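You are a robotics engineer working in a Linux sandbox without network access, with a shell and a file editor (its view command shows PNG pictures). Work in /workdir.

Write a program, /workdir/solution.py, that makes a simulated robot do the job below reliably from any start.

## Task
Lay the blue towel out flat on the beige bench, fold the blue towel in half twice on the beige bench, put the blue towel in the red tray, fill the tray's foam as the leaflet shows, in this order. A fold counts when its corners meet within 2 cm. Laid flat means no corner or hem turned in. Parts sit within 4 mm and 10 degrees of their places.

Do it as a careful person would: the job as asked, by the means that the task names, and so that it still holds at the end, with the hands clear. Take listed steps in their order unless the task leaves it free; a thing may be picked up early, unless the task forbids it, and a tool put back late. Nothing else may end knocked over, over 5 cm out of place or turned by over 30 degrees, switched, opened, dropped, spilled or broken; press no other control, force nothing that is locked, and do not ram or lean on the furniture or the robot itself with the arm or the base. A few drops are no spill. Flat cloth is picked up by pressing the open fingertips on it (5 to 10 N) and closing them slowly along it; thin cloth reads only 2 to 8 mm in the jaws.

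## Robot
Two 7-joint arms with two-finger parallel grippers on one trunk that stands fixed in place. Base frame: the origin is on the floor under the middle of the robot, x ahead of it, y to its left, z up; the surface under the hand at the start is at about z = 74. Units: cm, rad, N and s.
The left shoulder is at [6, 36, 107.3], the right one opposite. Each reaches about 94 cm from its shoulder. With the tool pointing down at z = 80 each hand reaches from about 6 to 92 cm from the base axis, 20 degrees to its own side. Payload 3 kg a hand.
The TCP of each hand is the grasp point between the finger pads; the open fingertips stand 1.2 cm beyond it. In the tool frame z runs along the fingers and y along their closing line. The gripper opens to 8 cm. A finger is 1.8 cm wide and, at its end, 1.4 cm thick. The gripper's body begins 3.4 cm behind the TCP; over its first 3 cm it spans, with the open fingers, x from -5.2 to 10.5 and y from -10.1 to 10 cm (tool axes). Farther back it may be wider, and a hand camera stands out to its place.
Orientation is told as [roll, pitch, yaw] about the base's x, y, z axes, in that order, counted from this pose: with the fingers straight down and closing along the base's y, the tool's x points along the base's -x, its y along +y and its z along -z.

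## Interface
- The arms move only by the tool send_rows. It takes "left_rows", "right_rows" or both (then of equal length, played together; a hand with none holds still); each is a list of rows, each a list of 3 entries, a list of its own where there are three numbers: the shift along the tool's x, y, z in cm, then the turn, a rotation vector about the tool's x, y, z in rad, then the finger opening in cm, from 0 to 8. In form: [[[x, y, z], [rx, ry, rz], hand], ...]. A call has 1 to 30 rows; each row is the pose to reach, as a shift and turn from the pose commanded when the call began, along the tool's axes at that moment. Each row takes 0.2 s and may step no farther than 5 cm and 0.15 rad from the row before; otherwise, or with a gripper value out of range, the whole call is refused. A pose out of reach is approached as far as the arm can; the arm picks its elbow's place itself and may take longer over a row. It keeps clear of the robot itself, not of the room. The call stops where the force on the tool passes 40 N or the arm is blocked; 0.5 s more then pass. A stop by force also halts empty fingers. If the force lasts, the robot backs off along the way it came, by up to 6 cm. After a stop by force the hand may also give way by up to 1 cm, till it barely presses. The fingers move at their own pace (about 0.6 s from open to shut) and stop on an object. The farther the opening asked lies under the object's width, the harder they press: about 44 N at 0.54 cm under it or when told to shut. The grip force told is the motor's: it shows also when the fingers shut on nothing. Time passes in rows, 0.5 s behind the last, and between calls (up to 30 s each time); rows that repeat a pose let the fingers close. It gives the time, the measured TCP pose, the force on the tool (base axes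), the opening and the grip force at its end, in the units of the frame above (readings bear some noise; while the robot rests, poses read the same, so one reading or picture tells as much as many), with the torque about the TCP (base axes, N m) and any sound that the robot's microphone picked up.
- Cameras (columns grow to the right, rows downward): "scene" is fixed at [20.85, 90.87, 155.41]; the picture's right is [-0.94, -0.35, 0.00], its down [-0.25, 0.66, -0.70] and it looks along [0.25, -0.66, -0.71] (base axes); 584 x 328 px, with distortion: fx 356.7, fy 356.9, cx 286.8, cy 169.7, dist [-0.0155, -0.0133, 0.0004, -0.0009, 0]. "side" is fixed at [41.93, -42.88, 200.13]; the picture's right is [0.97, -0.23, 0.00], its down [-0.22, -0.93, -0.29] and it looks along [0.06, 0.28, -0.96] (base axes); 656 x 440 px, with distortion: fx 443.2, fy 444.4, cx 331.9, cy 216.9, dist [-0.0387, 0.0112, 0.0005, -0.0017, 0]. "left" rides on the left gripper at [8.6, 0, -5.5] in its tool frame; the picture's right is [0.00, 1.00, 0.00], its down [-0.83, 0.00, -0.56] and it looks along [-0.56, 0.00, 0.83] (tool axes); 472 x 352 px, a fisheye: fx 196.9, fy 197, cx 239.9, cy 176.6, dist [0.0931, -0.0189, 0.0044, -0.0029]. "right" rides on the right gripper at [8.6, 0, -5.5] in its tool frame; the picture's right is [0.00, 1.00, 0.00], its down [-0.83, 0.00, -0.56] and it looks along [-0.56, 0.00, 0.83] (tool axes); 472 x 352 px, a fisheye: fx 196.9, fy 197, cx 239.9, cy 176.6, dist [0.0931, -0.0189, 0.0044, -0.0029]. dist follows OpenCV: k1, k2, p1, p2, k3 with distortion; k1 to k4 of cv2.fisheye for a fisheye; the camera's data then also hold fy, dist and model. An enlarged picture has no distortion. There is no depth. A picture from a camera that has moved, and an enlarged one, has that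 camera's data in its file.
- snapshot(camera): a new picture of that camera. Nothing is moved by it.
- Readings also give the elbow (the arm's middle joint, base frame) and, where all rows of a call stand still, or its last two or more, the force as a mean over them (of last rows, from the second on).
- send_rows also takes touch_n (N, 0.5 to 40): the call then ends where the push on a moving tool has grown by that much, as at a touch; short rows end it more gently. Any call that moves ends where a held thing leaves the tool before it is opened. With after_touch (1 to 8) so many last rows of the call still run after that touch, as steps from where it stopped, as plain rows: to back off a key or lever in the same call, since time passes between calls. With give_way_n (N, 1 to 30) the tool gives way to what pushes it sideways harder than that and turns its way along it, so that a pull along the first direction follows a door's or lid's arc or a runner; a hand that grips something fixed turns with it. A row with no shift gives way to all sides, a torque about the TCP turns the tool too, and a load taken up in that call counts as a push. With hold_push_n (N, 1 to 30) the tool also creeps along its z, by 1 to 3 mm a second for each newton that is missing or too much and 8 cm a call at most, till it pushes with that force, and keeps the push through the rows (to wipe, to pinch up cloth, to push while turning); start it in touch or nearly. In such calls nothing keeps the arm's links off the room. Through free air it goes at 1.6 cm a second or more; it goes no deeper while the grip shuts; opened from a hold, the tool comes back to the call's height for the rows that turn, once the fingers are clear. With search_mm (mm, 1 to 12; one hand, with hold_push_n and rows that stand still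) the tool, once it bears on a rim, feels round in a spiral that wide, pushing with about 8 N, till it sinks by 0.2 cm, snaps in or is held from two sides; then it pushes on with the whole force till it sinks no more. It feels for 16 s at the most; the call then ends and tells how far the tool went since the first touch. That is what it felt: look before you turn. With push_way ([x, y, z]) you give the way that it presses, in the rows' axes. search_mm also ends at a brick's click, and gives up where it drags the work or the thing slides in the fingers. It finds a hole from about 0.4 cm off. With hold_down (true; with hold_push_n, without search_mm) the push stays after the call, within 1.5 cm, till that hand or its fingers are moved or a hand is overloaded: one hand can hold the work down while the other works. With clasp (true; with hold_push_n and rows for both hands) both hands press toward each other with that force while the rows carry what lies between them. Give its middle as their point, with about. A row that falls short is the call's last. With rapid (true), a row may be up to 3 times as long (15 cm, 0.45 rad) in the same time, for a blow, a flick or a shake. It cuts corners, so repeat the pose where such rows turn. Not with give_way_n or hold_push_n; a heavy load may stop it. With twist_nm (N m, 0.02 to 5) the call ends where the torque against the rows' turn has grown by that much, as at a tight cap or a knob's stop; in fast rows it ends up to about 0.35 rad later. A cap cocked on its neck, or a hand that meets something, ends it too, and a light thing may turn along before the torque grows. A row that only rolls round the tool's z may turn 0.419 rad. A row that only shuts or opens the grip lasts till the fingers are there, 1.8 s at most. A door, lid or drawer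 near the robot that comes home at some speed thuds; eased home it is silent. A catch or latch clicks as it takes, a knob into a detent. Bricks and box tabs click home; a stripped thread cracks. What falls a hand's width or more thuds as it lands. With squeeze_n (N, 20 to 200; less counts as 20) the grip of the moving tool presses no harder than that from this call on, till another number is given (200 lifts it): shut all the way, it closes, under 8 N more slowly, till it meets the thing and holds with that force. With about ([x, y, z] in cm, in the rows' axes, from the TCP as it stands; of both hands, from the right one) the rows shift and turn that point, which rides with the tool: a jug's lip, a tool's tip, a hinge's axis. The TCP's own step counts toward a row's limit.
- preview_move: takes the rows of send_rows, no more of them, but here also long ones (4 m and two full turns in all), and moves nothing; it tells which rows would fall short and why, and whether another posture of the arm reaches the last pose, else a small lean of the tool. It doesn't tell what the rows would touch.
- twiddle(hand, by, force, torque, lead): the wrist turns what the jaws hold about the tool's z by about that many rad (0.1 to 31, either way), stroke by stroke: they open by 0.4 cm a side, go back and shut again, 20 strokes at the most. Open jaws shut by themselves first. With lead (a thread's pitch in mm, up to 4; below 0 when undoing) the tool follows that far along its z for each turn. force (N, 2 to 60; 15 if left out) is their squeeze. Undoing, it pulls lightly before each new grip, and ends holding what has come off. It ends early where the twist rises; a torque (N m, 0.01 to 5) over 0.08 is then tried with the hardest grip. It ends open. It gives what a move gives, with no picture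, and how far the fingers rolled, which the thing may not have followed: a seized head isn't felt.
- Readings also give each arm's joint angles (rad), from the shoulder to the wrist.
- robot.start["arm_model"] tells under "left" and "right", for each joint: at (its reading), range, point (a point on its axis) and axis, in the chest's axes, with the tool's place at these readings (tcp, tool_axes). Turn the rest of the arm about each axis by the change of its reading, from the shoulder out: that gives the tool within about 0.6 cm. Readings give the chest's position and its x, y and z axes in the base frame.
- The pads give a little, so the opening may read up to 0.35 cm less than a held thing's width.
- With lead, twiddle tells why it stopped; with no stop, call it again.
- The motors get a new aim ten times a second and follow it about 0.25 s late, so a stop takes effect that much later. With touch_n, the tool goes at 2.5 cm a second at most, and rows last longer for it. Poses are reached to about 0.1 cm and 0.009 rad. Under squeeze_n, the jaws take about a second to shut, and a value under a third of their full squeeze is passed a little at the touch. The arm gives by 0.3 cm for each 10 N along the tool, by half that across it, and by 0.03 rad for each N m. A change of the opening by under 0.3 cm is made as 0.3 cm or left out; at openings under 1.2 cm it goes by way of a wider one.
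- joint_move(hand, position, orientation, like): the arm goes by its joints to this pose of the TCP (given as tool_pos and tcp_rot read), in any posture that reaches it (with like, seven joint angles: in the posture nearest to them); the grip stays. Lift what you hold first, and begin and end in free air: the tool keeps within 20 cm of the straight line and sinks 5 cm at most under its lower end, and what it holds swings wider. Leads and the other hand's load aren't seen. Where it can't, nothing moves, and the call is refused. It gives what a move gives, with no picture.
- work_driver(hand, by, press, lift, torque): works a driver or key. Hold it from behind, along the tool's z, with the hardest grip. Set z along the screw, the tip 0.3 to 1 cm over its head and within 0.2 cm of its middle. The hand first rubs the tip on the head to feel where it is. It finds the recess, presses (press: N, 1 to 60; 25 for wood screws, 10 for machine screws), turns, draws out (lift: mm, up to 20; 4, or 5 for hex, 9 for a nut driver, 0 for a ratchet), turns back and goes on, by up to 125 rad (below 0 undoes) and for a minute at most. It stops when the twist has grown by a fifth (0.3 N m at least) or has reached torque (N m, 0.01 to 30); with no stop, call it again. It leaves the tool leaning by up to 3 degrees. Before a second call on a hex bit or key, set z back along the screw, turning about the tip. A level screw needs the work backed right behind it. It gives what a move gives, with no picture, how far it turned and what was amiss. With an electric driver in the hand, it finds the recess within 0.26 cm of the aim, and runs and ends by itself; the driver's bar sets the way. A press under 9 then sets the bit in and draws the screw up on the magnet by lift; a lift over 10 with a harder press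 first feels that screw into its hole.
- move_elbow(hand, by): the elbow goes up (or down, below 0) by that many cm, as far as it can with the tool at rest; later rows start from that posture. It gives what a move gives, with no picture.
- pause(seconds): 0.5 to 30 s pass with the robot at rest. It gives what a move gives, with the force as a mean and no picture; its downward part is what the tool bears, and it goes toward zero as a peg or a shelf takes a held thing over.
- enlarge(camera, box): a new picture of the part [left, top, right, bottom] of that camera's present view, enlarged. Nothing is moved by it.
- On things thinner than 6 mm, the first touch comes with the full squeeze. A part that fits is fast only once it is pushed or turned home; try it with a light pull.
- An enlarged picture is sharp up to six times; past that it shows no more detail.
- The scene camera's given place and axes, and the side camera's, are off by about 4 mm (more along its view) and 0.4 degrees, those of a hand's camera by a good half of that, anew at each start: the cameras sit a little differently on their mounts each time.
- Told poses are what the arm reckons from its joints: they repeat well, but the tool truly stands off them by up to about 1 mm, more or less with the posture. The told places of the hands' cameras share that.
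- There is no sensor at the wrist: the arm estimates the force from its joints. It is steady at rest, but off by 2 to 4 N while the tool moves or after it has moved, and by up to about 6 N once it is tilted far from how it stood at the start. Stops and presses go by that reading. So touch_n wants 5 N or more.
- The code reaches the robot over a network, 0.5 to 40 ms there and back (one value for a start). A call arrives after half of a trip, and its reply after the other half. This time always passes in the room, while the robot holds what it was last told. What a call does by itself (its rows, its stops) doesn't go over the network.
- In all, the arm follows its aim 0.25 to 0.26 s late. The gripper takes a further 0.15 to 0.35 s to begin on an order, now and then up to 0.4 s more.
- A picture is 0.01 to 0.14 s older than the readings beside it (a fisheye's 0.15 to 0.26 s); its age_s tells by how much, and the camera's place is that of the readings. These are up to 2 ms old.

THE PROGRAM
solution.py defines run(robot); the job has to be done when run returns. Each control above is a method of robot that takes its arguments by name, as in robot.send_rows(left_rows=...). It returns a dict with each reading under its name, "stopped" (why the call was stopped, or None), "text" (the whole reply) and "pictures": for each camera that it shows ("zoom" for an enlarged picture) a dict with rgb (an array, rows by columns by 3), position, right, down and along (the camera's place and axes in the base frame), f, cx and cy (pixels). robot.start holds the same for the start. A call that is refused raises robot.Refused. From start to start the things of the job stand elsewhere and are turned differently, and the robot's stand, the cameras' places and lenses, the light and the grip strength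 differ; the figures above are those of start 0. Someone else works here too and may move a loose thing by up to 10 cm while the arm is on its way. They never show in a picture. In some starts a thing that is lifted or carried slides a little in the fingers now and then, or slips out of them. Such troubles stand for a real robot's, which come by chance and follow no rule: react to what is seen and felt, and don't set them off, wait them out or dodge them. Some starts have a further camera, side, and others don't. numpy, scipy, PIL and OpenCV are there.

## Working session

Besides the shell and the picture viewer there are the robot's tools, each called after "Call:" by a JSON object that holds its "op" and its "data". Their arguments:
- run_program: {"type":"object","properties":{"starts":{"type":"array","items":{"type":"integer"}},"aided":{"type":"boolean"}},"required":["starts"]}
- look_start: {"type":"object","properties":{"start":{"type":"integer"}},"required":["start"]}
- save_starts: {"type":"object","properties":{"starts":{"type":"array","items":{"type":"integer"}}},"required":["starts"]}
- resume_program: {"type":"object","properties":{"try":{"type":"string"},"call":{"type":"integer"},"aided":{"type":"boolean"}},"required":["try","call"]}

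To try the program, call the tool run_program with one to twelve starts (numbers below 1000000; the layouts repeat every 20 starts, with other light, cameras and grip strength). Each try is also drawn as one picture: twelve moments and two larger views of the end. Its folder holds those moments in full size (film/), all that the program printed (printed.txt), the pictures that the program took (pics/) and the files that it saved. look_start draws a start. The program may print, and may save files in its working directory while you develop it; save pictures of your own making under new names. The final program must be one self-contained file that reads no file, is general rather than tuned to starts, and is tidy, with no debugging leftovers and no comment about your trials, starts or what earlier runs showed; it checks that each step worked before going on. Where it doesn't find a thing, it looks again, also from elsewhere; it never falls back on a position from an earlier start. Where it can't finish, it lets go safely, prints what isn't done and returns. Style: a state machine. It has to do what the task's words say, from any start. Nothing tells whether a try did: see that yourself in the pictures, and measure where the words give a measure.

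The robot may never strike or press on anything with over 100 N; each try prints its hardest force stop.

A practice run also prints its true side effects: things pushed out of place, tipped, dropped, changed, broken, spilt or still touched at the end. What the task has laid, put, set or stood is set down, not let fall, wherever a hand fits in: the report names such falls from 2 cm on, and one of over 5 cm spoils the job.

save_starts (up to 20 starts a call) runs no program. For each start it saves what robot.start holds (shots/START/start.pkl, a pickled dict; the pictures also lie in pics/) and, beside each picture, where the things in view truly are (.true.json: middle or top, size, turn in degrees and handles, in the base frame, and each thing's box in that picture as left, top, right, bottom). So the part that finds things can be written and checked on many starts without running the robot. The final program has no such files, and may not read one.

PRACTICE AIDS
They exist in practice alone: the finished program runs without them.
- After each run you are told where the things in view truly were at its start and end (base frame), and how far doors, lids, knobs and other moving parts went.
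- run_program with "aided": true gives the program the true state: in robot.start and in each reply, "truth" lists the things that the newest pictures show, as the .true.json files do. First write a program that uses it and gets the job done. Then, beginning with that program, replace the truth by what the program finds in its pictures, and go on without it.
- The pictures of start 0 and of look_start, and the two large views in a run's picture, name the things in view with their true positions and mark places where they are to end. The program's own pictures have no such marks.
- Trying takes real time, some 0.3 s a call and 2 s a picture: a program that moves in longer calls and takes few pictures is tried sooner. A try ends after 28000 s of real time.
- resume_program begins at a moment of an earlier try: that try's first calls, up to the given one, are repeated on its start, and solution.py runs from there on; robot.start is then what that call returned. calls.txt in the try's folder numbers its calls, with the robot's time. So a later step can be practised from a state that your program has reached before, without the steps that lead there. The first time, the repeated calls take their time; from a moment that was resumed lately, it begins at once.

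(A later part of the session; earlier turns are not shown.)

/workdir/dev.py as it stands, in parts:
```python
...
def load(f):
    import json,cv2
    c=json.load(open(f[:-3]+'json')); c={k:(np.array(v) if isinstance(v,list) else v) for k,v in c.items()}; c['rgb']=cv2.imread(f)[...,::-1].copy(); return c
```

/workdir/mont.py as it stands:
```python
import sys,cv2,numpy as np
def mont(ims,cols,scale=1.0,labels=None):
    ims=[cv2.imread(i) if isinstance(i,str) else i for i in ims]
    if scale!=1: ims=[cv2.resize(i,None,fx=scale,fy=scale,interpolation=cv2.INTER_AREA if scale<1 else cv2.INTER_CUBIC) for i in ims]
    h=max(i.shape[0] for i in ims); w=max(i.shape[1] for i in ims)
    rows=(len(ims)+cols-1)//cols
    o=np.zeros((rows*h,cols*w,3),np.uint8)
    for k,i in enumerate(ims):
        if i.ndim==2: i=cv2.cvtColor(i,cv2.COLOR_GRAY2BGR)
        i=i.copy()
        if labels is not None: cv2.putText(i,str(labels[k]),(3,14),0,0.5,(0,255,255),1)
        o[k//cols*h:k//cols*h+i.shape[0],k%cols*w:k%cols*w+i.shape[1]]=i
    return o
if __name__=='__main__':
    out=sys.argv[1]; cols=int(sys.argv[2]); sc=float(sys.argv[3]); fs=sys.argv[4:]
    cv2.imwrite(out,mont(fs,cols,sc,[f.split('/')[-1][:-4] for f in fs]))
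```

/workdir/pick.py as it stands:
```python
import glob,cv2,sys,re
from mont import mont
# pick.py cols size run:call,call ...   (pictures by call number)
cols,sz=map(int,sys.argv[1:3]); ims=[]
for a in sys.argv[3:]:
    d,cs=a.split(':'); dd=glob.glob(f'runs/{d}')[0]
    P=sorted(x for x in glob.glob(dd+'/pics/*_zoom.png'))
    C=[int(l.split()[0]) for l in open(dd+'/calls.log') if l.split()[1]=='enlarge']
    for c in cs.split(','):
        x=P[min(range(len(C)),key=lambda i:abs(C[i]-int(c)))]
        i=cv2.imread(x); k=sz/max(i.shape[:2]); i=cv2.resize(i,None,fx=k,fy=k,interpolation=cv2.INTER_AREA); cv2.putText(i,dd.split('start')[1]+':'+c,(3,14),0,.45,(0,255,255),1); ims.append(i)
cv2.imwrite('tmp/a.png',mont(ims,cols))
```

```bash
cd /workdir; for r in 038_start125 041_start158 051_start164 059_start171 061_start164 066_start197; do echo "=== $r"; grep -B2 -A4 "left the tool" runs/$r/log.txt | grep -v lifted | cut -c1-220 | tail -9; grep END runs/$r/log.txt; grep -B3 "left the tool" runs/$r/calls.log | grep -v "squeeze_n=200" | sed 's/ q\[[^]]*\]//g' | cut -c1-170 | tail -3; done
```

```text
=== 038_start125
{'oil': 0.4, 'bit': 0.4, 'ear': 0.4, 'thr': 0.4, 'gre': 0.3, 'air': 0.5} 15.5
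take left oil bottle 1.5 [50.62 11.45 79.3  -0.43  0.    0.    4.76] [49.16 50.47 79.3   0.26 -0.    0.    4.06]
  !!25 heard: thud / stopped in row 12 (left hand): the held thing left the tool
ABORT a move was cut short
23 send_rows touch_n=8 t22.8 |l4 [50.68,11.47,79.28] [-0.0,0.0,-0.43] w4.8 F[-0.5,-0.7,1.6]
24 send_rows squeeze_n=40 t24.6 |l2 [50.68,11.47,79.29] [-0.0,0.0,-0.43] w3.08 F[-0.2,-0.9,1.7]
25 send_rows  t27.3 |l12 [49.17,50.53,87.61] [-0.0,0.0,0.26] w2.08 F[-1.6,-2.2,0.5] !! heard: thud / stopped in row 12 (left hand): the held thing left the tool; the comm
=== 041_start158
take l oil 0.8 [31.9 32.3 78.3  1.3 -0.7  0.2] 0.8   !!20 stopped in row 5 (left hand): the held thing left the tool
SETBACK a move was cut short
take l oil 0.1 [33.8 34.5 78.3  1.3 -0.7  0.2] 0.8 set 0.00 3.1
take l thr 3.2 [41.3 29.6 77.8 -0.2  0.   0. ] 0.0 set -0.08 2.22
take l ear 1.9 [47.1 24.4 77.   0.8 -0.   0. ] -1.6 set 0.01 2.55
18 send_rows touch_n=8 t20.2 |l5 [31.88,32.28,78.29] [0.0,0.7,1.34] w4.81 F[-1.6,-1.0,2.0]
19 send_rows squeeze_n=40 t21.8 |l2 [31.88,32.29,78.3] [0.0,0.7,1.34] w3.12 F[-1.0,-2.2,1.4]
20 send_rows  t23.2 |l22 [37.34,38.57,83.07] [0.0,0.68,1.25] w1.37 F[1.0,-3.1,2.0] !! stopped in row 5 (left hand): the held thing left the tool; the commanded pose is no
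=== 051_start164
take l bit 0.0 [68.8 24.2 77.2 -0.2  0.   0. ] 0.0 set 0.03 2.17
take l gre 0.2 [65.  15.4 78.  -1.3  0.   0. ] -1.1 set 0.08 4.75
take l gre 1.5 [65.  19.5 76.7 -1.7  0.  -0. ] -3.1   !!42 stopped in row 6 (left hand): the held thing left the tool
SETBACK a move was cut short
take l gre 1.6 [63.1 22.5 76.7 -0.8  0.   0. ] -3.1 set 0.01 4.83
[heap] #77 t113/220 (27.8 23.8 0.1) (33.8 15.9 1.3) (29.1 11.3 1.9) (17.9 32.9 0.1) 0.3 top 5.5 
@77 t113
40 send_rows touch_n=8 t51.0 |l2 [64.97,19.47,76.7] [0.0,-0.0,-1.67] w6.35 F[-1.4,0.0,1.1]
41 send_rows squeeze_n=40 t52.9 |l2 [64.98,19.48,76.72] [0.0,-0.0,-1.67] w4.83 F[-1.2,-0.1,1.0]
42 send_rows  t54.4 |l17 [60.97,25.55,79.6] [0.0,0.0,-2.0] w0.19 F[1.6,-0.3,0.8] !! stopped in row 6 (left hand): the held thing left the tool; the commanded pose is now 
=== 059_start171
take l thr 2.0 [33.4  8.7 77.8 -0.2  0.   0. ] -0.3   !!20 stopped in row 8 (left hand): the held thing left the tool
SETBACK a move was cut short
take l thr 1.6 [41.9 12.3 77.8  0.8 -0.   0. ] -0.3 set 0.02 2.23
[heap] #55 t78/148 (27.1 18.3 0.1) (31.0 12.1 1.5) (21.8 6.7 0.1) (15.8 29.5 0.1) 0.31 top 5.7 
@55 t78
18 send_rows touch_n=8 t21.2 |l4 [33.4,8.7,77.8] [0.0,0.0,-0.22] w3.91 F[-0.3,-0.7,-0.7]
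19 send_rows squeeze_n=40 t22.7 |l2 [33.4,8.7,77.81] [0.0,0.0,-0.22] w2.21 F[-0.1,-0.7,-0.6]
20 send_rows  t24.7 |l13 [46.92,14.43,79.28] [0.0,0.0,-0.25] w0.0 F[-1.3,-1.2,-0.8] !! stopped in row 8 (left hand): the held thing left the tool; the commanded pose is n
=== 061_start164
take l gre 0.8 [64.3 53.7 77.4 -0.   0.   0. ] -0.8 in [ 0.01 -0.   -0.04] 4.79 seat [-0.14 -0.  ]
>> fill @212 t382
take l bit 1.4 [69.3 44.7 77.4 -0.   0.   0. ] -1.6   !!219 stopped in row 5 (left hand): the held thing left the tool
Setback in 'fill': a move was cut short
>> dock @223 t398
gauge [66.7  -0.52  0.01  0.01  0.06  0.03  0.   -0.   -0.  ] 0.021
>> fill @245 t427
END tray [0.4 0.6] 0.0 oil 0.10/-0.10/0 gre 0.10/-0.10/0 bit 0.07/-0.10/0 thr 0.03/-0.10/0 air 0.10/-0.10/0 ear 0.00/-0.10/0
217 send_rows touch_n=8 t390.5 |l2 [69.23,44.73,77.28] [0.0,0.0,-0.01] w3.76 F[0.7,2.5,1.8]
218 send_rows squeeze_n=40 t391.9 |l2 [69.27,44.76,77.37] [0.0,0.0,-0.01] w2.17 F[-0.1,2.5,1.1]
219 send_rows  t393.5 |l22 [67.97,35.79,82.78] [0.0,-0.0,-0.32] w0.0 F[0.0,1.6,0.9] !! stopped in row 5 (left hand): the held thing left the tool; the commanded pose is n
=== 066_start197
>> survey @0 t0
>> clear @8 t7
take l thr 2.2 [38.8 27.7 77.6 -0.4  0.1  0.3] 0.0   !!20 stopped in row 7 (left hand): the held thing left the tool
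Setback in 'clear': a move was cut short
>> clear @24 t26
Setback in 'clear': not found standing: threadlock bottle
>> clear @58 t52
END tray [0. 0.] 0.0 oil 72.31/-0.50/0 gre 62.33/-0.50/0 bit 73.51/-0.50/-90 thr 61.57/-2.90/0 air 46.24/-0.50/0 ear 47.55/-0.50/15
18 send_rows touch_n=8 t18.6 |l4 [38.78,27.69,77.65] [-0.0,0.3,-0.36] w3.88 F[-0.4,-1.3,-0.2]
19 send_rows squeeze_n=40 t19.9 |l2 [38.79,27.69,77.65] [-0.0,0.3,-0.36] w2.21 F[0.1,-1.3,-0.1]
20 send_rows  t21.8 |l7 [44.82,32.72,79.08] [-0.0,0.3,0.0] w0.0 F[0.9,0.6,0.5] !! stopped in row 7 (left hand): the held thing left the tool; the commanded pose is now th
```

```bash
cd /workdir; python - <<'E'
import pickle,numpy as np
T=pickle.load(open('data/truth.pkl','rb'))
for k,v in T[17].items(): print(k,{a:b for a,b in v.items() if a not in('box','name')})
E
ls runs/066_start197/pics | head -40; tail -25 runs/066_start197/calls.txt | head -5; sed -n 15,24p runs/066_start197/calls.txt
```

```text
blue towel {'centre': [55.0, 3.4, 76.0], 'corners': [[62.4, -7.3, 74.1], [62.7, 9.7, 74.1], [41.3, 8.3, 74.1], [46.0, -6.9, 74.7]], 'top_z': 80.0, 'own_corners': [[57.7, 6.4, 74.1], [66.2, 2.1, 75.9], [62.4, -7.3, 74.1], [41.3, 8.3, 74.1]], 'lies_open': 0.34}
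beige bench_top {'top': [49.8, 8.0, 74.0], 'size': [118.0, 47.5], 'yaw': -90.0}
red tray_top {'top': [53.0, -24.0, 74.4], 'size': [22.2, 21.4], 'yaw': -90.0}
grease tin {'centre': [48.9, 43.4, 75.8], 'size': [4.9, 4.9, 3.6], 'yaw': 54.0, 'tilt': 0, 'foot_top_z': [74.0, 77.6]}
oil bottle {'centre': [34.1, 40.8, 78.3], 'size': [3.2, 3.2, 8.6], 'yaw': 172.0, 'tilt': 0, 'foot_top_z': [74.0, 82.6]}
threadlock bottle {'centre': [39.1, 27.9, 77.5], 'size': [2.3, 2.3, 7.1], 'yaw': -106.0, 'tilt': 0, 'foot_top_z': [74.0, 81.1]}
bit case {'centre': [36.5, 50.0, 76.1], 'size': [5.4, 2.2, 4.2], 'yaw': 0.0, 'tilt': 0, 'foot_top_z': [74.0, 78.2]}
earplug case {'centre': [34.4, 31.3, 76.0], 'size': [2.6, 2.6, 4.0], 'yaw': 15.0, 'tilt': 0, 'foot_top_z': [74.0, 78.0]}
air coupling {'centre': [33.4, 14.4, 76.1], 'size': [2.1, 2.1, 4.2], 'yaw': -70.0, 'tilt': 0, 'foot_top_z': [74.0, 78.2]}
leaflet {'centre': [64.4, 44.8, 88.3], 'size': [42.0, 14.5, 28.7], 'yaw': -84.0, 'tilt': 0, 'foot_top_z': [74.0, 102.7]}
red tray {'centre': [46.5, -24.0, 75.5], 'size': [23.0, 35.0, 3.0], 'yaw': -90.0, 'tilt': 0, 'foot_top_z': [74.0, 77.0]}
000_left.json
000_left.png
000_right.json
000_right.png
000_scene.json
000_scene.png
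000_side.json
000_side.png
004_right.json
004_right.png
007_zoom.json
007_zoom.png
009_zoom.json
009_zoom.png
012_zoom.json
012_zoom.png
013_zoom.json
013_zoom.png
014_zoom.json
014_zoom.png
015_zoom.json
015_zoom.png
018_zoom.json
018_zoom.png
036_zoom.json
036_zoom.png
037_zoom.json
037_zoom.png
039_zoom.json
039_zoom.png
040_zoom.json
040_zoom.png
042_zoom.json
042_zoom.png
043_zoom.json
043_zoom.png
044_zoom.json
044_zoom.png
045_zoom.json
045_zoom.png
238 191.7 s enlarge
239 194.8 s send_rows
240 194.8 s enlarge
241 194.9 s enlarge
242 195.0 s enlarge
15 13.6 s send_rows
16 13.6 s enlarge
17 16.0 s send_rows
18 18.6 s send_rows
19 19.9 s send_rows
20 21.8 s send_rows
21 23.3 s send_rows
22 24.2 s send_rows
23 25.3 s send_rows
24 26.0 s send_rows
```

```bash
cd /workdir; for d in runs/06[016]*; do echo "== ${d:5}"; grep -A7 -E "^  hem" $d/log.txt | grep -E "hem|span|look0|Setback" | sed 's/\[array.*//; s/\[look0\] #[0-9]* t[0-9/]*//' | tr '\n' ' ' | sed 's/  hem/\n  hem/g' | cut -c1-200; echo; done | grep -v '^$'
```

```text
== 060_start164
== 060_start165
== 060_start171
== 060_start173
== 060_start178
== 060_start179
== 061_start164
  hem 3.8    span 28.0 [1 4 0 4 4 7]  (25.8 30.1 0.7) (27.2 -3.4 0.1) (-2.6 -4.9 -4.4) (-1.9 27.9 -5.5) 0.85 top 0.8  
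== 061_start165
  hem 3.6    span 27.0 [ 3  1  1  5 16]  (25.0 28.3 0.8) (25.2 -5.1 0.1) (-2.0 -4.5 -6.5) (-0.9 27.8 -6.4) 0.82 top 0.8  
== 061_start171
  hem 3.3    span 28.0 [ 4  2  2  2  5 13]  (23.5 31.7 0.3) (26.2 -1.4 0.1) (-1.7 -4.0 -6.1) (-1.0 28.5 -7.9) 0.81 top 0.5  
== 061_start173
  hem 3.6    span 28.0 [ 2  1  0  1  6 16]  (25.5 30.5 0.5) (27.1 -2.7 0.1) (-2.4 -4.5 -4.8) (-0.8 27.5 -5.7) 0.85 top 0.6  
== 061_start178
  hem 1.3    span 22.5 [-1  7]  (-2.7 27.5 -14.1) (17.8 26.2 0.5) (23.6 3.8 0.1) (-0.8 -1.1 -6.8) 0.55 top 1.8  
  hem 3.6  
  hem 3.5    span 30.0 [-2 -1  1  1  2  2  0  2] 
  hem 3.2    span 26.0 [-1  0  1 10]  (-1.4 27.2 -6.4) (-4.2 -4.5 -6.5) (24.8 -6.7 0.1) (25.1 25.4 1.8) 0.81 top 1.8  
== 061_start179
  hem 2.7    span 30.0 [-3 -3 -4 -4 -5 -4 -3 -1]  (12.8 27.6 0.1) (7.5 26.3 0.3) (-1.8 -4.5 -1.7) (6.6 6.3 0.1) 0.34 top 2.6  
  hem 2.2    span 30.0 [-3 -5 -1 -5 -5 -2 -2 -4]  (-3.6 30.2 -2.7) (12.0 11.7 0.4) (-2.9 -6.5 -1.9) (22.7 13.1 0.1) 0.45 top 4.6  
  hem 3.1  Setback in 'spread': a hand missed the towel  (21.5 19.2 1.1) (24.4 26.7 1.3) (18.4 10.8 0.7) (8.9 -6.9 0.1) 0.41 top 3.3  
  hem 2.7    span 30.0 [-5 -1 -2 -2 -5 -1 -2  0]  (-0.9 25.1 -15.6) (15.0 30.5 0.1) (20.7 -1.5 0.5) (-0.3 -4.8 -9.5) 0.61 top 1.7  
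  hem 3.1    span 27.0 [-5 -3 -5 -1  6]  (26.0 30.5 0.4) (-3.2 27.4 -5.1) (-1.8 -5.1 -3.5) (26.4 -1.1 0.1) 0.89 top 1.4  
  hem 3.8    span 30.0 [-5 -3 -3 -6 -6 -6 -4 -2] 
  hem 3.9    span 30.0 [-6 -4 -5 -4 -2 -3 -4 -3]  (26.9 28.4 0.1) (-3.0 28.0 -4.6) (-1.6 -4.8 -5.0) (25.0 -3.4 0.1) 0.87 top 1.3  
  hem 4.0    span 30.0 [-5 -3 -2 -3 -5 -2 -3 -1]  (26.8 28.4 0.1) (-3.0 27.9 -4.8) (-1.8 -4.8 -5.1) (25.0 -3.4 0.1) 0.87 top 1.4  
  hem 4.0    span 30.0 [-6 -4 -4 -2 -6 -4 -3 -1]  (26.5 29.2 0.1) (-2.5 27.6 -4.8) (-1.9 -4.5 -5.1) (26.7 -4.3 0.1) 0.87 top 1.3  
== 066_start183
  hem 3.5    span 30.0 [2 2 2 3 2 3 4 7]  (10.2 30.1 0.8) (7.4 25.0 0.2) (-1.9 -6.5 -0.7) (12.6 -3.0 0.1) 0.45 top 1.2  
  hem 3.9    span 30.0 [2 1 2 3 3 1 1 3]  (-2.0 28.8 -6.5) (25.7 28.6 0.1) (25.5 -5.0 0.5) (-3.5 -3.9 -5.6) 0.85 top 0.6  
  hem 2.7    span 22.5 [ 7 22] Setback in 'assess': the towel is not in sight 
== 066_start191
  hem 3.2    span 30.0 [4 3 3 0 3 2 8 3]  (24.1 29.3 0.7) (25.9 -4.0 0.1) (-1.1 -5.2 -6.5) (-0.4 26.1 -7.0) 0.81 top 0.7  
  hem 3.9    span 30.0 [ 4 -1  1  2  2  4  3  2]  (11.9 27.2 0.1) (9.2 -6.2 0.1) (5.8 -5.6 0.1) (7.5 28.1 0.2) 0.43 top 0.9 meet 4.5 
  hem 4.0  Setback in 'spread': a hand missed the towel 
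  hem 4.0    span 30.0 [ 1  0  1  2  2 -1  2  7]  (-2.0 28.1 -6.3) (-3.3 -5.0 -6.5) (24.8 -6.3 1.1) (25.1 26.9 2.2) 0.84 top 2.2  
== 066_start192
  hem 3.0    span 29.0 [ 2  0  2  2  1  7 18]  (24.1 31.0 0.1) (26.0 -2.4 0.1) (-1.1 -3.8 -6.5) (0.0 27.7 -6.9) 0.82 top 0.5  
  hem 3.8    span 30.0 [2 1 1 1 0 3 3 1]  (9.3 -2.2 0.1) (3.6 27.5 0.1) (14.4 28.9 0.1) (10.3 -4.3 0.1) 0.49 top 3.2  
  hem 3.6    span 30.0 [1 1 0 2 3 1 1 6]  (26.0 -4.1 0.3) (25.5 29.1 1.7) (-2.9 28.5 -6.0) (-3.5 -4.2 -5.3) 0.85 top 1.7  
  hem 3.6  Setback in 'spread': a hand missed the towel  (-2.9 21.3 0.8) (28.0 8.4 1.5) (28.5 7.7 0.1) (-2.4 20.2 -0.3) 0.52 top 1.5 meet 1.2 
== 066_start195
  hem 3.4    span 29.0 [ 1  0  1  0  0  4 17]  (25.8 30.5 0.6) (26.2 -2.8 0.1) (-1.3 -3.5 -5.8) (-1.2 29.2 -5.8) 0.85 top 0.6  
  hem 2.7    span 29.0 [-1 -1  3  1  4  3  5] Setback in 'assess': the towel is not in sight Setback in 'assess': the towel is not in sight 
== 066_start197
== 066_start198
  hem 1.2    span 22.5 [0 6] Setback in 'assess': the towel is not in sight Setback in 'assess': the towel is not in sight 
```

```bash
cd /workdir; grep -B6 -A3 "no way" runs/066_start191/log.txt | cut -c1-220 | head -24; grep -n -E "^(13[0-9]) " runs/066_start191/calls.log | cut -c1-260 | head -0; awk '$1>=108 && $1<=116' runs/066_start191/calls.log | cut -c1-330
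```

```text
 lifted [0.27, 0.3]
  span 31.4 [ 0  2  4 10]
[look1] #92 t160/547 (-3.4 21.2 -0.5) (26.8 6.5 0.1) (26.8 6.1 0.2) (-3.0 21.2 -0.1) 0.52 top 0.8 meet 0.4
   neat True [33.71 16.5 ] area 557 fill 1.000 gap 0.5 groove 0.0 0.0 c [15.05  9.1 ] -0.45
>> fold_twice @92 t160
  jut 2.28 edge -1.03
Setback in 'fold_twice': it found no way there; nothing moved
>> make_room @96 t163
>> assess @101 t170
[look0] #104 t175/570 (-3.4 21.2 -0.5) (26.8 6.5 0.1) (26.8 6.1 0.2) (-3.0 21.2 -0.1) 0.52 top 0.8 meet 0.4
--
 lifted [0.27, 0.27]
  span 31.5 [ 0 -1  1  7]
[look1] #222 t382/1349 (-2.9 21.1 1.8) (27.1 6.9 1.2) (28.5 9.6 0.1) (-1.9 20.8 -0.1) 0.52 top 1.8 meet 3.0
   neat True [33.54 16.42] area 552 fill 1.003 gap 0.2 groove 0.0 0.0 c [15.25  9.35] -0.44
>> fold_twice @222 t382
  jut 2.63 edge -0.93
Setback in 'fold_twice': it found no way there; nothing moved
>> make_room @226 t387
>> assess @231 t394
[look0] #234 t399/1376 (-2.9 21.1 1.8) (27.1 6.9 1.2) (28.5 9.6 0.1) (-1.9 20.8 -0.1) 0.52 top 1.8 meet 3.0
108 send_rows  t183.9 |l5 [35.76,6.27,75.46] [-0.01,-0.0,-0.47] w3.91 F[-0.8,2.6,14.4] q[-0.0,0.5,0.6,2.5,-1.1,0.3,1.1] |r5 [62.59,-6.63,75.46] [0.01,0.0,2.73] w4.03 F[-1.7,-3.5,12.5] q[-0.4,1.2,1.0,1.7,-1.3,1.0,-1.6]
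109 send_rows squeeze_n=200 t186.0 |l7 [35.77,6.17,75.53] [-0.01,0.0,-0.47] w1.86 F[0.8,0.7,2.5] q[-0.0,0.5,0.6,2.5,-1.0,0.3,1.1] |r7 [62.59,-6.8,75.52] [0.01,0.0,2.73] w1.86 F[0.4,-2.7,1.4] q[-0.4,1.2,1.0,1.7,-1.3,1.0,-1.6] !! stopped in row 3 (right hand): the held thing left the tool; the commanded pose is now the measured on
110 send_rows squeeze_n=200 t187.5 |l5 [35.89,6.28,75.56] [0.0,-0.0,-0.46] w0.3 F[2.0,-0.4,4.3] q[-0.0,0.5,0.6,2.5,-1.0,0.3,1.1] |r5 [62.61,-6.58,75.56] [0.0,0.0,2.74] w1.29 F[-0.1,0.5,1.0] q[-0.4,1.2,1.0,1.7,-1.3,1.0,-1.6] !! stopped in row 3 (left hand): the force on the tool passed its limit at 40 N (the readings are from aft
111 send_rows squeeze_n=200 t188.5 |l3 [35.91,6.21,75.61] [0.0,-0.0,-0.47] w0.3 F[0.1,-0.5,4.5] q[-0.0,0.5,0.6,2.5,-1.0,0.3,1.1] |r3 [62.63,-6.59,75.52] [0.0,-0.0,2.74] w1.29 F[-1.0,-1.4,3.2] q[-0.4,1.2,1.0,1.7,-1.3,1.0,-1.6] !! stopped in row 3 (left hand): the force on the tool passed its limit at 40 N (the readings are from a
112 send_rows  t189.2 |l1 [35.89,6.2,75.53] [0.0,-0.0,-0.46] w0.3 F[0.0,0.1,5.3] q[-0.0,0.5,0.6,2.5,-1.0,0.3,1.1] |r1 [62.66,-6.58,75.51] [0.0,-0.0,2.74] w1.29 F[-0.6,-1.3,2.2] q[-0.4,1.2,1.0,1.7,-1.3,1.0,-1.6]
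113 send_rows  t190.3 |l3 [35.94,6.2,78.32] [0.0,-0.0,-0.46] w0.3 F[0.3,-2.3,0.6] q[-0.1,0.5,0.7,2.6,-0.9,0.4,1.0] |r3 [62.67,-6.58,78.41] [-0.0,-0.0,2.74] w1.29 F[-0.4,-1.3,-1.4] q[-0.4,1.2,1.1,1.8,-1.2,1.1,-1.6]
114 send_rows  t193.2 |l11 [51.91,-6.08,108.76] [-0.0,0.0,-1.58] w0.3 F[-0.2,-2.7,0.6] q[-0.3,0.6,1.3,1.7,-0.6,1.3,-0.5] |r11 [51.82,-25.08,108.85] [0.0,0.0,1.57] w1.25 F[1.6,0.2,-0.3] q[-1.5,0.8,2.0,2.2,-0.7,1.3,-0.8]
115 send_rows  t194.1 |l2 [51.95,-5.56,108.85] [-0.0,0.0,-1.57] w0.3 F[-1.9,-2.1,-0.6] q[-0.3,0.6,1.3,1.7,-0.6,1.3,-0.5] |r2 [51.85,-25.5,108.89] [0.0,0.0,1.58] w1.25 F[2.1,1.7,0.4] q[-1.5,0.8,2.0,2.2,-0.7,1.3,-0.8]
116 send_rows  t195.0 |l2 [51.93,-4.32,108.81] [-0.0,0.0,-1.57] w0.3 F[-2.6,0.2,0.2] q[-0.4,0.5,1.3,1.8,-0.5,1.3,-0.5] |r2 [51.9,-26.8,108.88] [0.0,0.0,1.57] w1.25 F[1.0,-1.1,0.8] q[-1.6,0.8,2.0,2.2,-0.7,1.3,-0.8]
```

```bash
cd /workdir; awk '$1>=88 && $1<=97' runs/066_start191/calls.log | cut -c1-330; grep -h joint_move runs/06[0-8]*/calls.log | grep "2.6,-2.1" | sed 's/orientation=[^]]*\]//; s/like=[^]]*\]//' | sed -E 's/([0-9]\.[0-9])[0-9]{3,}/\1/g' | cut -c1-220; grep -B1 -h "2.6,-2.1,1.0" runs/066_start192/calls.log | head -2 | cut -c1-300
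```

```text
88 send_rows  t148.4 |l4 [35.54,6.28,75.62] [-0.0,-0.0,-0.45] w0.27 F[-1.2,0.5,0.2] q[-0.2,0.6,0.8,2.5,-1.2,0.5,1.2] |r4 [63.14,-7.08,75.57] [0.0,0.0,2.7] w0.3 F[0.4,0.6,1.7] q[-0.4,1.2,1.0,1.7,-1.2,1.0,-1.6]
89 send_rows  t152.1 |l9 [36.36,8.05,75.61] [-0.0,-0.0,-0.45] w3.95 F[-2.4,-1.8,0.3] q[-0.2,0.6,0.8,2.5,-1.2,0.4,1.2] |r9 [63.96,-5.32,75.58] [0.0,0.0,2.69] w3.99 F[-1.4,-2.2,0.7] q[-0.3,1.2,1.0,1.7,-1.2,1.0,-1.6]
90 send_rows  t155.1 |l12 [46.03,22.5,107.91] [0.0,0.0,-0.9] w7.94 F[-0.4,-1.5,0.8] q[-1.6,0.9,2.1,2.4,-0.7,1.4,0.0] |r12 [49.9,-20.0,93.88] [0.0,0.0,2.7] w3.99 F[1.6,-0.7,0.7] q[-1.2,0.8,1.6,2.4,-1.0,1.0,-1.7]
91 send_rows  t159.7 |r20 [51.23,-6.01,108.27] [0.0,0.3,0.0] w7.98 F[0.1,-0.2,-2.0] q[-0.5,0.3,1.2,1.8,-0.1,1.4,0.7]
92 enlarge camera=right box=[143,27,336,217]
93 send_rows  t160.9 |l3 [46.02,22.47,107.93] [0.0,0.0,-0.9] w7.94 F[-1.0,-1.2,1.6] q[-1.6,0.9,2.1,2.4,-0.7,1.4,0.0]
94 send_rows  t161.6 |l1 [46.02,22.47,107.93] [0.0,0.0,-0.9] w7.94 F[-0.8,-1.2,1.6] q[-1.6,0.9,2.1,2.4,-0.7,1.4,0.0]
95 send_rows  t162.7 |r3 [51.24,-6.02,108.26] [0.0,0.3,0.0] w7.98 F[0.2,-0.2,-2.0] q[-0.5,0.3,1.2,1.8,-0.1,1.4,0.7]
96 send_rows  t163.4 |r1 [51.24,-6.02,108.26] [0.0,0.3,0.0] w7.98 F[0.2,-0.2,-2.1] q[-0.5,0.3,1.2,1.8,-0.1,1.4,0.7]
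97 send_rows  t164.1 |l1 [46.02,22.47,107.93] [0.0,0.0,-0.9] w7.94 F[-0.8,-1.1,1.5] q[-1.6,0.9,2.1,2.4,-0.7,1.4,0.0]
102 joint_move hand=right position=[46.2,5.5,88.0]   t196.9 |r0 [46.26,5.49,88.04] [-0.34,-0.25,1.12] w8.02 F[1.0,-0.1,0.0] q[-0.3,0.8,1.2,2.2,-1.5,0.9,0.8]
134 joint_move hand=right position=[61.8,-3.0,88.0]   t247.7 |r0 [61.89,-3.05,88.07] [-0.09,-0.25,1.08] w8.02 F[-0.1,0.2,-0.7] q[-0.5,0.9,1.1,2.0,-1.1,0.7,0.1]
115 joint_move hand=right position=[32.0,-6.0,88.0]   t208.9 |r0 [32.03,-6.05,87.95] [-0.34,-0.25,1.27] w7.99 F[0.2,0.9,0.6] q[-0.9,0.9,1.6,2.8,-1.8,1.0,0.8]
148 joint_move hand=right position=[47.8,-12.6,88.0]   t261.5 |r0 [47.81,-12.69,88.02] [-0.09,-0.25,1.21] w7.99 F[1.0,0.9,-0.3] q[-0.9,0.5,1.3,2.5,-1.1,0.4,0.0]
89 joint_move hand=right position=[32.4,-7.0,88.0]   t159.7 |r0 [32.48,-7.04,88.03] [-0.34,-0.24,1.24] w8.0 F[0.2,0.0,-0.5] q[-0.9,1.0,1.6,2.8,-1.8,1.1,0.8]
122 joint_move hand=right position=[47.4,-14.0,88.0]   t210.6 |r0 [47.47,-14.08,88.06] [-0.09,-0.25,1.19] w7.98 F[1.1,-1.1,-0.9] q[-1.0,0.6,1.3,2.6,-1.1,0.4,0.1]
85 joint_move hand=right position=[37.0,-8.1,88.0]   t154.9 |r0 [36.98,-8.12,87.99] [-0.34,-0.25,1.23] w8.0 F[1.4,-2.0,-0.5] q[-1.0,0.5,1.6,2.7,-1.6,0.6,0.8]
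117 joint_move hand=right position=[53.7,-15.6,88.0]   t207.8 |r0 [53.74,-15.69,88.05] [-0.09,-0.24,1.22] w7.96 F[0.2,-0.4,-1.2] q[-1.1,1.6,1.5,2.4,-1.7,1.3,0.0]
234 joint_move hand=right position=[27.1,-2.4,88.0]   t423.9 |r0 [27.12,-2.41,88.01] [-0.34,-0.25,1.31] w7.99 F[0.6,-0.9,-1.6] q[-0.7,1.4,1.6,2.8,-1.9,1.5,0.9]
252 joint_move hand=right position=[43.6,-7.8,88.0]   t452.1 |r0 [43.67,-7.83,88.0] [-0.09,-0.25,1.29] w7.96 F[-0.2,-1.8,-1.6] q[-1.0,1.0,1.4,2.5,-1.5,0.8,0.3]
364 joint_move hand=right position=[41.7,-3.6,88.0]   t710.9 |r0 [41.69,-3.74,88.02] [-0.34,-0.25,1.26] w7.99 F[-0.3,-4.0,1.6] q[-0.7,0.6,1.4,2.5,-1.6,0.6,0.7]
397 joint_move hand=right position=[58.2,-10.1,88.0]   t761.5 |r0 [58.23,-10.22,88.04] [-0.09,-0.25,1.26] w7.96 F[-0.5,-4.4,1.3] q[-0.8,0.9,1.2,2.2,-1.2,0.7,-0.1]
26 joint_move hand=right position=[56.5,-7.0,88.0]   t263.2 |r0 [56.53,-7.09,87.99] [-0.34,-0.25,2.2] w8.02 F[0.8,1.5,-0.4] q[-0.9,1.2,1.3,2.2,-1.4,0.7,-0.9]
27 joint_move hand=left position=[46.4,5.2,88.0]   t265.5 |l0 [46.48,5.27,87.98] [0.34,-0.25,-1.02] w8.02 F[-0.6,2.2,0.5] q[-0.7,0.6,1.3,2.4,-1.5,0.7,0.8]
21 joint_move hand=right position=[48.1,-3.3,88.0]   t266.8 |r0 [48.13,-3.36,88.06] [-0.34,-0.24,1.65] w8.02 F[-0.8,0.9,1.0] q[-0.6,0.6,1.1,2.4,-1.5,0.4,0.1]
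22 joint_move hand=left position=[47.3,14.6,88.0]   t269.0 |l0 [47.35,14.7,88.01] [0.34,-0.24,-1.57] w8.02 F[-0.3,1.5,0.9] q[-0.9,0.3,1.1,2.6,-1.5,0.1,0.1]
139 joint_move hand=right position=[47.3,-0.0,88.0]   t260.9 |r0 [47.32,-0.04,87.99] [-0.34,-0.25,1.28] w8.0 F[1.1,0.6,0.2] q[-0.5,0.7,1.2,2.3,-1.6,0.7,0.6]
189 joint_move hand=right position=[52.0,-2.0,88.0]   t359.5 |r0 [51.99,-2.1,87.98] [-0.34,-0.24,2.09] w7.98 F[1.5,-0.4,0.9] q[-0.6,0.8,1.1,2.3,-1.2,0.4,-0.7]
190 joint_move hand=left position=[46.6,10.4,88.0]   t361.7 |l0 [46.65,10.4,88.03] [0.34,-0.25,-1.13] w7.95 F[0.0,-1.1,0.8] q[-0.9,0.5,1.3,2.5,-1.6,0.6,0.7]
99 joint_move hand=right position=[42.1,-4.3,88.0]   t184.4 |r0 [42.11,-4.31,87.95] [-0.34,-0.25,1.22] w8.0 F[-0.6,-0.2,0.6] q[-0.7,0.6,1.4,2.5,-1.6,0.7,0.7]
199 joint_move hand=right position=[41.9,-4.3,88.0]   t388.6 |r0 [41.85,-4.44,87.95] [-0.34,-0.24,1.22] w7.95 F[-0.5,0.4,-0.6] q[-0.7,0.6,1.4,2.5,-1.6,0.7,0.7]
88 joint_move hand=right position=[37.2,-2.3,88.0]   t168.2 |r0 [37.23,-2.43,87.99] [-0.34,-0.24,1.26] w7.99 F[0.7,-1.0,0.2] q[-0.7,0.6,1.4,2.6,-1.6,0.7,0.8]
124 joint_move hand=right position=[37.2,-5.5,88.0]   t232.5 |r0 [37.21,-5.55,88.01] [-0.34,-0.25,0.88] w7.97 F[1.3,0.0,0.0] q[-0.8,1.2,1.6,2.6,-1.8,1.4,1.1]
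125 joint_move hand=left position=[51.2,6.1,88.0]   t236.0 |l0 [51.25,6.11,88.01] [0.34,-0.24,-2.35] w7.99 F[-0.4,0.1,-0.6] q[-0.9,1.1,1.3,2.3,-1.3,0.7,-1.0]
98 enlarge camera=right box=[143,27,337,217]
99 joint_move hand=right position=[42.13407145900677,-4.3076983245066875,88.0] orientation=[-0.3368912855226473,-0.24537415366624526,1.215024015186464] like=[-0.3,0.9,1.1,2.6,-2.1,1.0,1.3] t184.4 |r0 [42.11,-4.31,87.95] [-0.34,-0.25,1.22] w8.0 F[-0.6,-0.2,0.6] q[-0.7,0.6,1.4,2.5,-1.6,0.7,0.7]
```

```bash
cd /workdir; grep -E "look0|neat|>>" runs/066_start191/log.txt | tail -22 | cut -c1-170; ls runs/066_start191/*.pkl | grep look
```

```text
>> assess @155 t256
[look0] #158 t260/914 (17.4 26.9 0.1) (13.8 -6.0 0.1) (5.4 -5.3 0.1) (8.8 27.7 0.1) 0.56 top 0.8 
   neat False [16.83 33.17] area 564 fill 1.010 gap 1.4 groove 0.0 0.0 c [ 6.59 -0.82] -0.09
>> draw_out @158 t260
>> assess @166 t276
[look0] #169 t281/993 (34.5 28.2 0.1) (33.5 -4.9 0.1) (5.2 -5.3 0.1) (10.3 27.6 0.2) 0.87 top 1.8 
   neat False [28.71 32.92] area 955 fill 1.010 gap 1.0 groove 0.0 0.0 c [18.87 -0.08] -0.01
>> spread @169 t281
>> assess @188 t320
[look0] #191 t326/1144 (-2.0 28.1 -6.3) (-3.3 -5.0 -6.5) (24.8 -6.3 1.1) (25.1 26.9 2.2) 0.84 top 2.2 
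   neat False [26.72 33.1 ] area 886 fill 1.001 gap 0.5 groove 0.0 0.0 c [12.07 -1.02] -0.02
>> draw_out @191 t326
>> assess @196 t337
[look0] #199 t342/1190 (2.6 30.0 0.8) (1.2 -3.4 1.2) (34.5 -5.1 0.3) (36.0 28.6 1.4) 1.0 top 1.4 
   neat True [33.57 33.32] area 1122 fill 1.003 gap 0.3 groove 0.0 0.0 c [18.25  0.58] -0.04
>> fold_once @199 t342
   neat True [33.54 16.42] area 552 fill 1.003 gap 0.2 groove 0.0 0.0 c [15.25  9.35] -0.44
>> fold_twice @222 t382
>> make_room @226 t387
>> assess @231 t394
[look0] #234 t399/1376 (-2.9 21.1 1.8) (27.1 6.9 1.2) (28.5 9.6 0.1) (-1.9 20.8 -0.1) 0.52 top 1.8 meet 3.0
   neat False [33.55 16.42] area 552 fill 1.003 gap 0.2 groove 0.0 0.0 c [15.25  9.22] -0.45
runs/066_start191/look0_104.pkl
runs/066_start191/look0_128.pkl
runs/066_start191/look0_148.pkl
runs/066_start191/look0_158.pkl
runs/066_start191/look0_169.pkl
runs/066_start191/look0_191.pkl
runs/066_start191/look0_199.pkl
runs/066_start191/look0_234.pkl
runs/066_start191/look0_42.pkl
runs/066_start191/look0_64.pkl
runs/066_start191/look0_71.pkl
runs/066_start191/look1_222.pkl
runs/066_start191/look1_92.pkl
```

```bash
cd /workdir; cat > showlook.py <<'E'
import sys,pickle,cv2,numpy as np
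ims=[]
for f in sys.argv[2:]:
    (rim,rgb,o),T=pickle.load(open('runs/'+f+'.pkl','rb'))
    im=np.ascontiguousarray(rgb[::-1,:,::-1]); im=cv2.resize(im,(500,500))
    cv2.putText(im,f,(4,14),0,0.45,(0,0,255),1); ims.append(im)
c=int(sys.argv[1])
while len(ims)%c: ims.append(ims[0]*0)
cv2.imwrite('tmp/a.png',np.vstack([np.hstack(ims[i:i+c]) for i in range(0,len(ims),c)]))
E
python showlook.py 3 066_start191/look0_191 066_start191/look0_199 066_start191/look1_222
```

```text
(no output)
```

View /workdir/tmp/a.png

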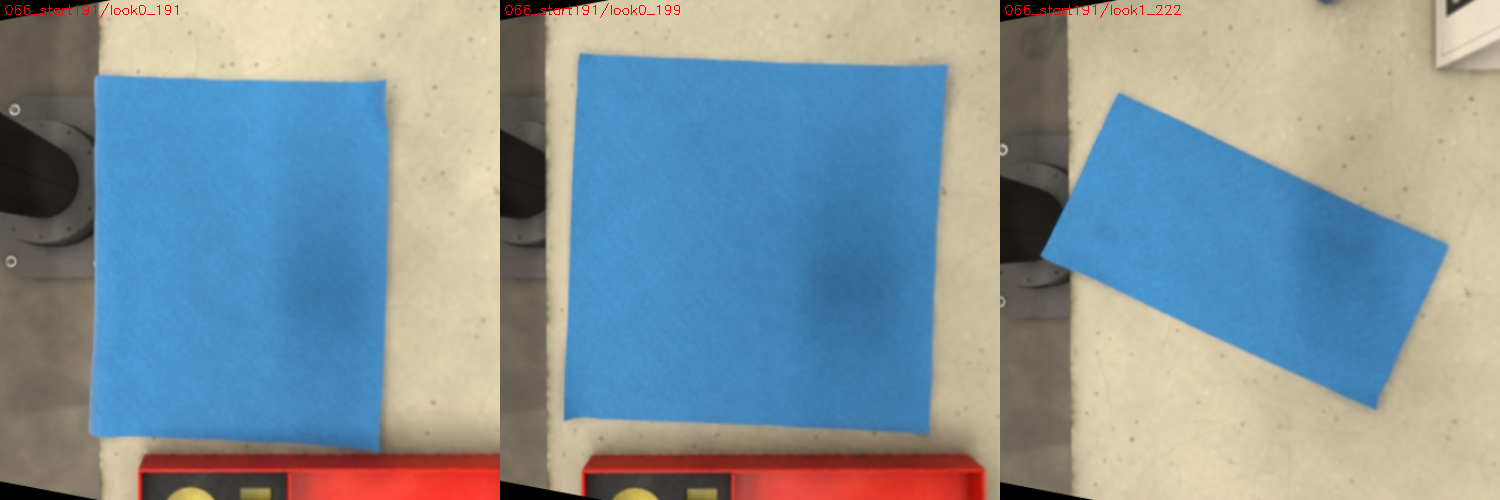

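```bash
cd /workdir; awk '$1>=17 && $1<=26' runs/066_start197/calls.log | cut -c1-230; python - <<'E'
import json,glob
for n in ('018','036','037','039','040'):
    import os
    f='runs/066_start197/pics/%s_zoom.json'%n
    print(n,{k:(v if k in('position',) else '') for k,v in json.load(open(f)).items()}['position'])
E
python pick.py 3 500 066_start197:18,36,37
```

```text
17 send_rows  t16.0 |l4 [38.78,27.69,83.14] [-0.0,0.3,-0.36] w3.88 F[0.5,-1.0,0.4] q[0.1,0.1,0.2,2.7,-0.1,0.7,-0.0]
18 send_rows touch_n=8 t18.6 |l4 [38.78,27.69,77.65] [-0.0,0.3,-0.36] w3.88 F[-0.4,-1.3,-0.2] q[0.1,0.2,0.1,2.7,-0.1,0.5,0.0]
19 send_rows squeeze_n=40 t19.9 |l2 [38.79,27.69,77.65] [-0.0,0.3,-0.36] w2.21 F[0.1,-1.3,-0.1] q[0.1,0.2,0.1,2.7,-0.1,0.5,0.0]
20 send_rows  t21.8 |l7 [44.82,32.72,79.08] [-0.0,0.3,0.0] w0.0 F[0.9,0.6,0.5] q[0.0,0.3,0.1,2.5,0.0,0.6,0.1] !! stopped in row 7 (left hand): the held thing left the tool; the commanded pose is now the measured one
21 send_rows  t23.3 |l3 [44.82,32.72,79.08] [-0.0,0.3,0.0] w3.0 F[1.5,0.0,0.5] q[0.0,0.3,0.1,2.5,0.0,0.6,0.1]
22 send_rows  t24.2 |l2 [44.84,32.71,88.0] [-0.0,0.3,0.0] w3.0 F[0.5,0.4,-0.8] q[-0.0,0.0,0.1,2.5,0.0,0.9,0.1]
23 send_rows  t25.3 |r3 [41.99,-42.01,103.99] [-0.0,0.0,0.0] w7.99 F[0.4,-0.2,0.0] q[0.1,-0.6,-0.3,2.7,-0.2,1.0,-0.0]
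24 send_rows  t26.0 |r1 [41.99,-42.01,103.99] [-0.0,0.0,0.0] w7.99 F[0.2,0.0,-0.1] q[0.1,-0.6,-0.3,2.7,-0.2,1.0,-0.0]
25 send_rows  t27.3 |l1 [44.82,32.72,92.0] [-0.01,0.3,0.0] w7.97 F[0.6,-0.2,1.1] q[-0.0,-0.1,0.1,2.5,0.0,1.0,0.0]
26 joint_move hand=left position=[41.87436072162881,22.68525074244008,104.0] orientation=[0.0,0.0,0.0] like=[0.0,0.1,0.0,2.1,0.0,0.9,0.0] t28.7 |l0 [41.81,22.63,103.99] [0.0,-0.0,-0.0] w7.97 F[0.0,-1.6,0.7] q[0.4,-0.5,0.0,2.6,-0.0
018 [30.29, 29.09, 92.52]
036 [38.84, 37.3, 115.96]
037 [38.84, 37.3, 115.96]
039 [38.83, 37.28, 115.97]
040 [38.84, 37.28, 115.96]
```

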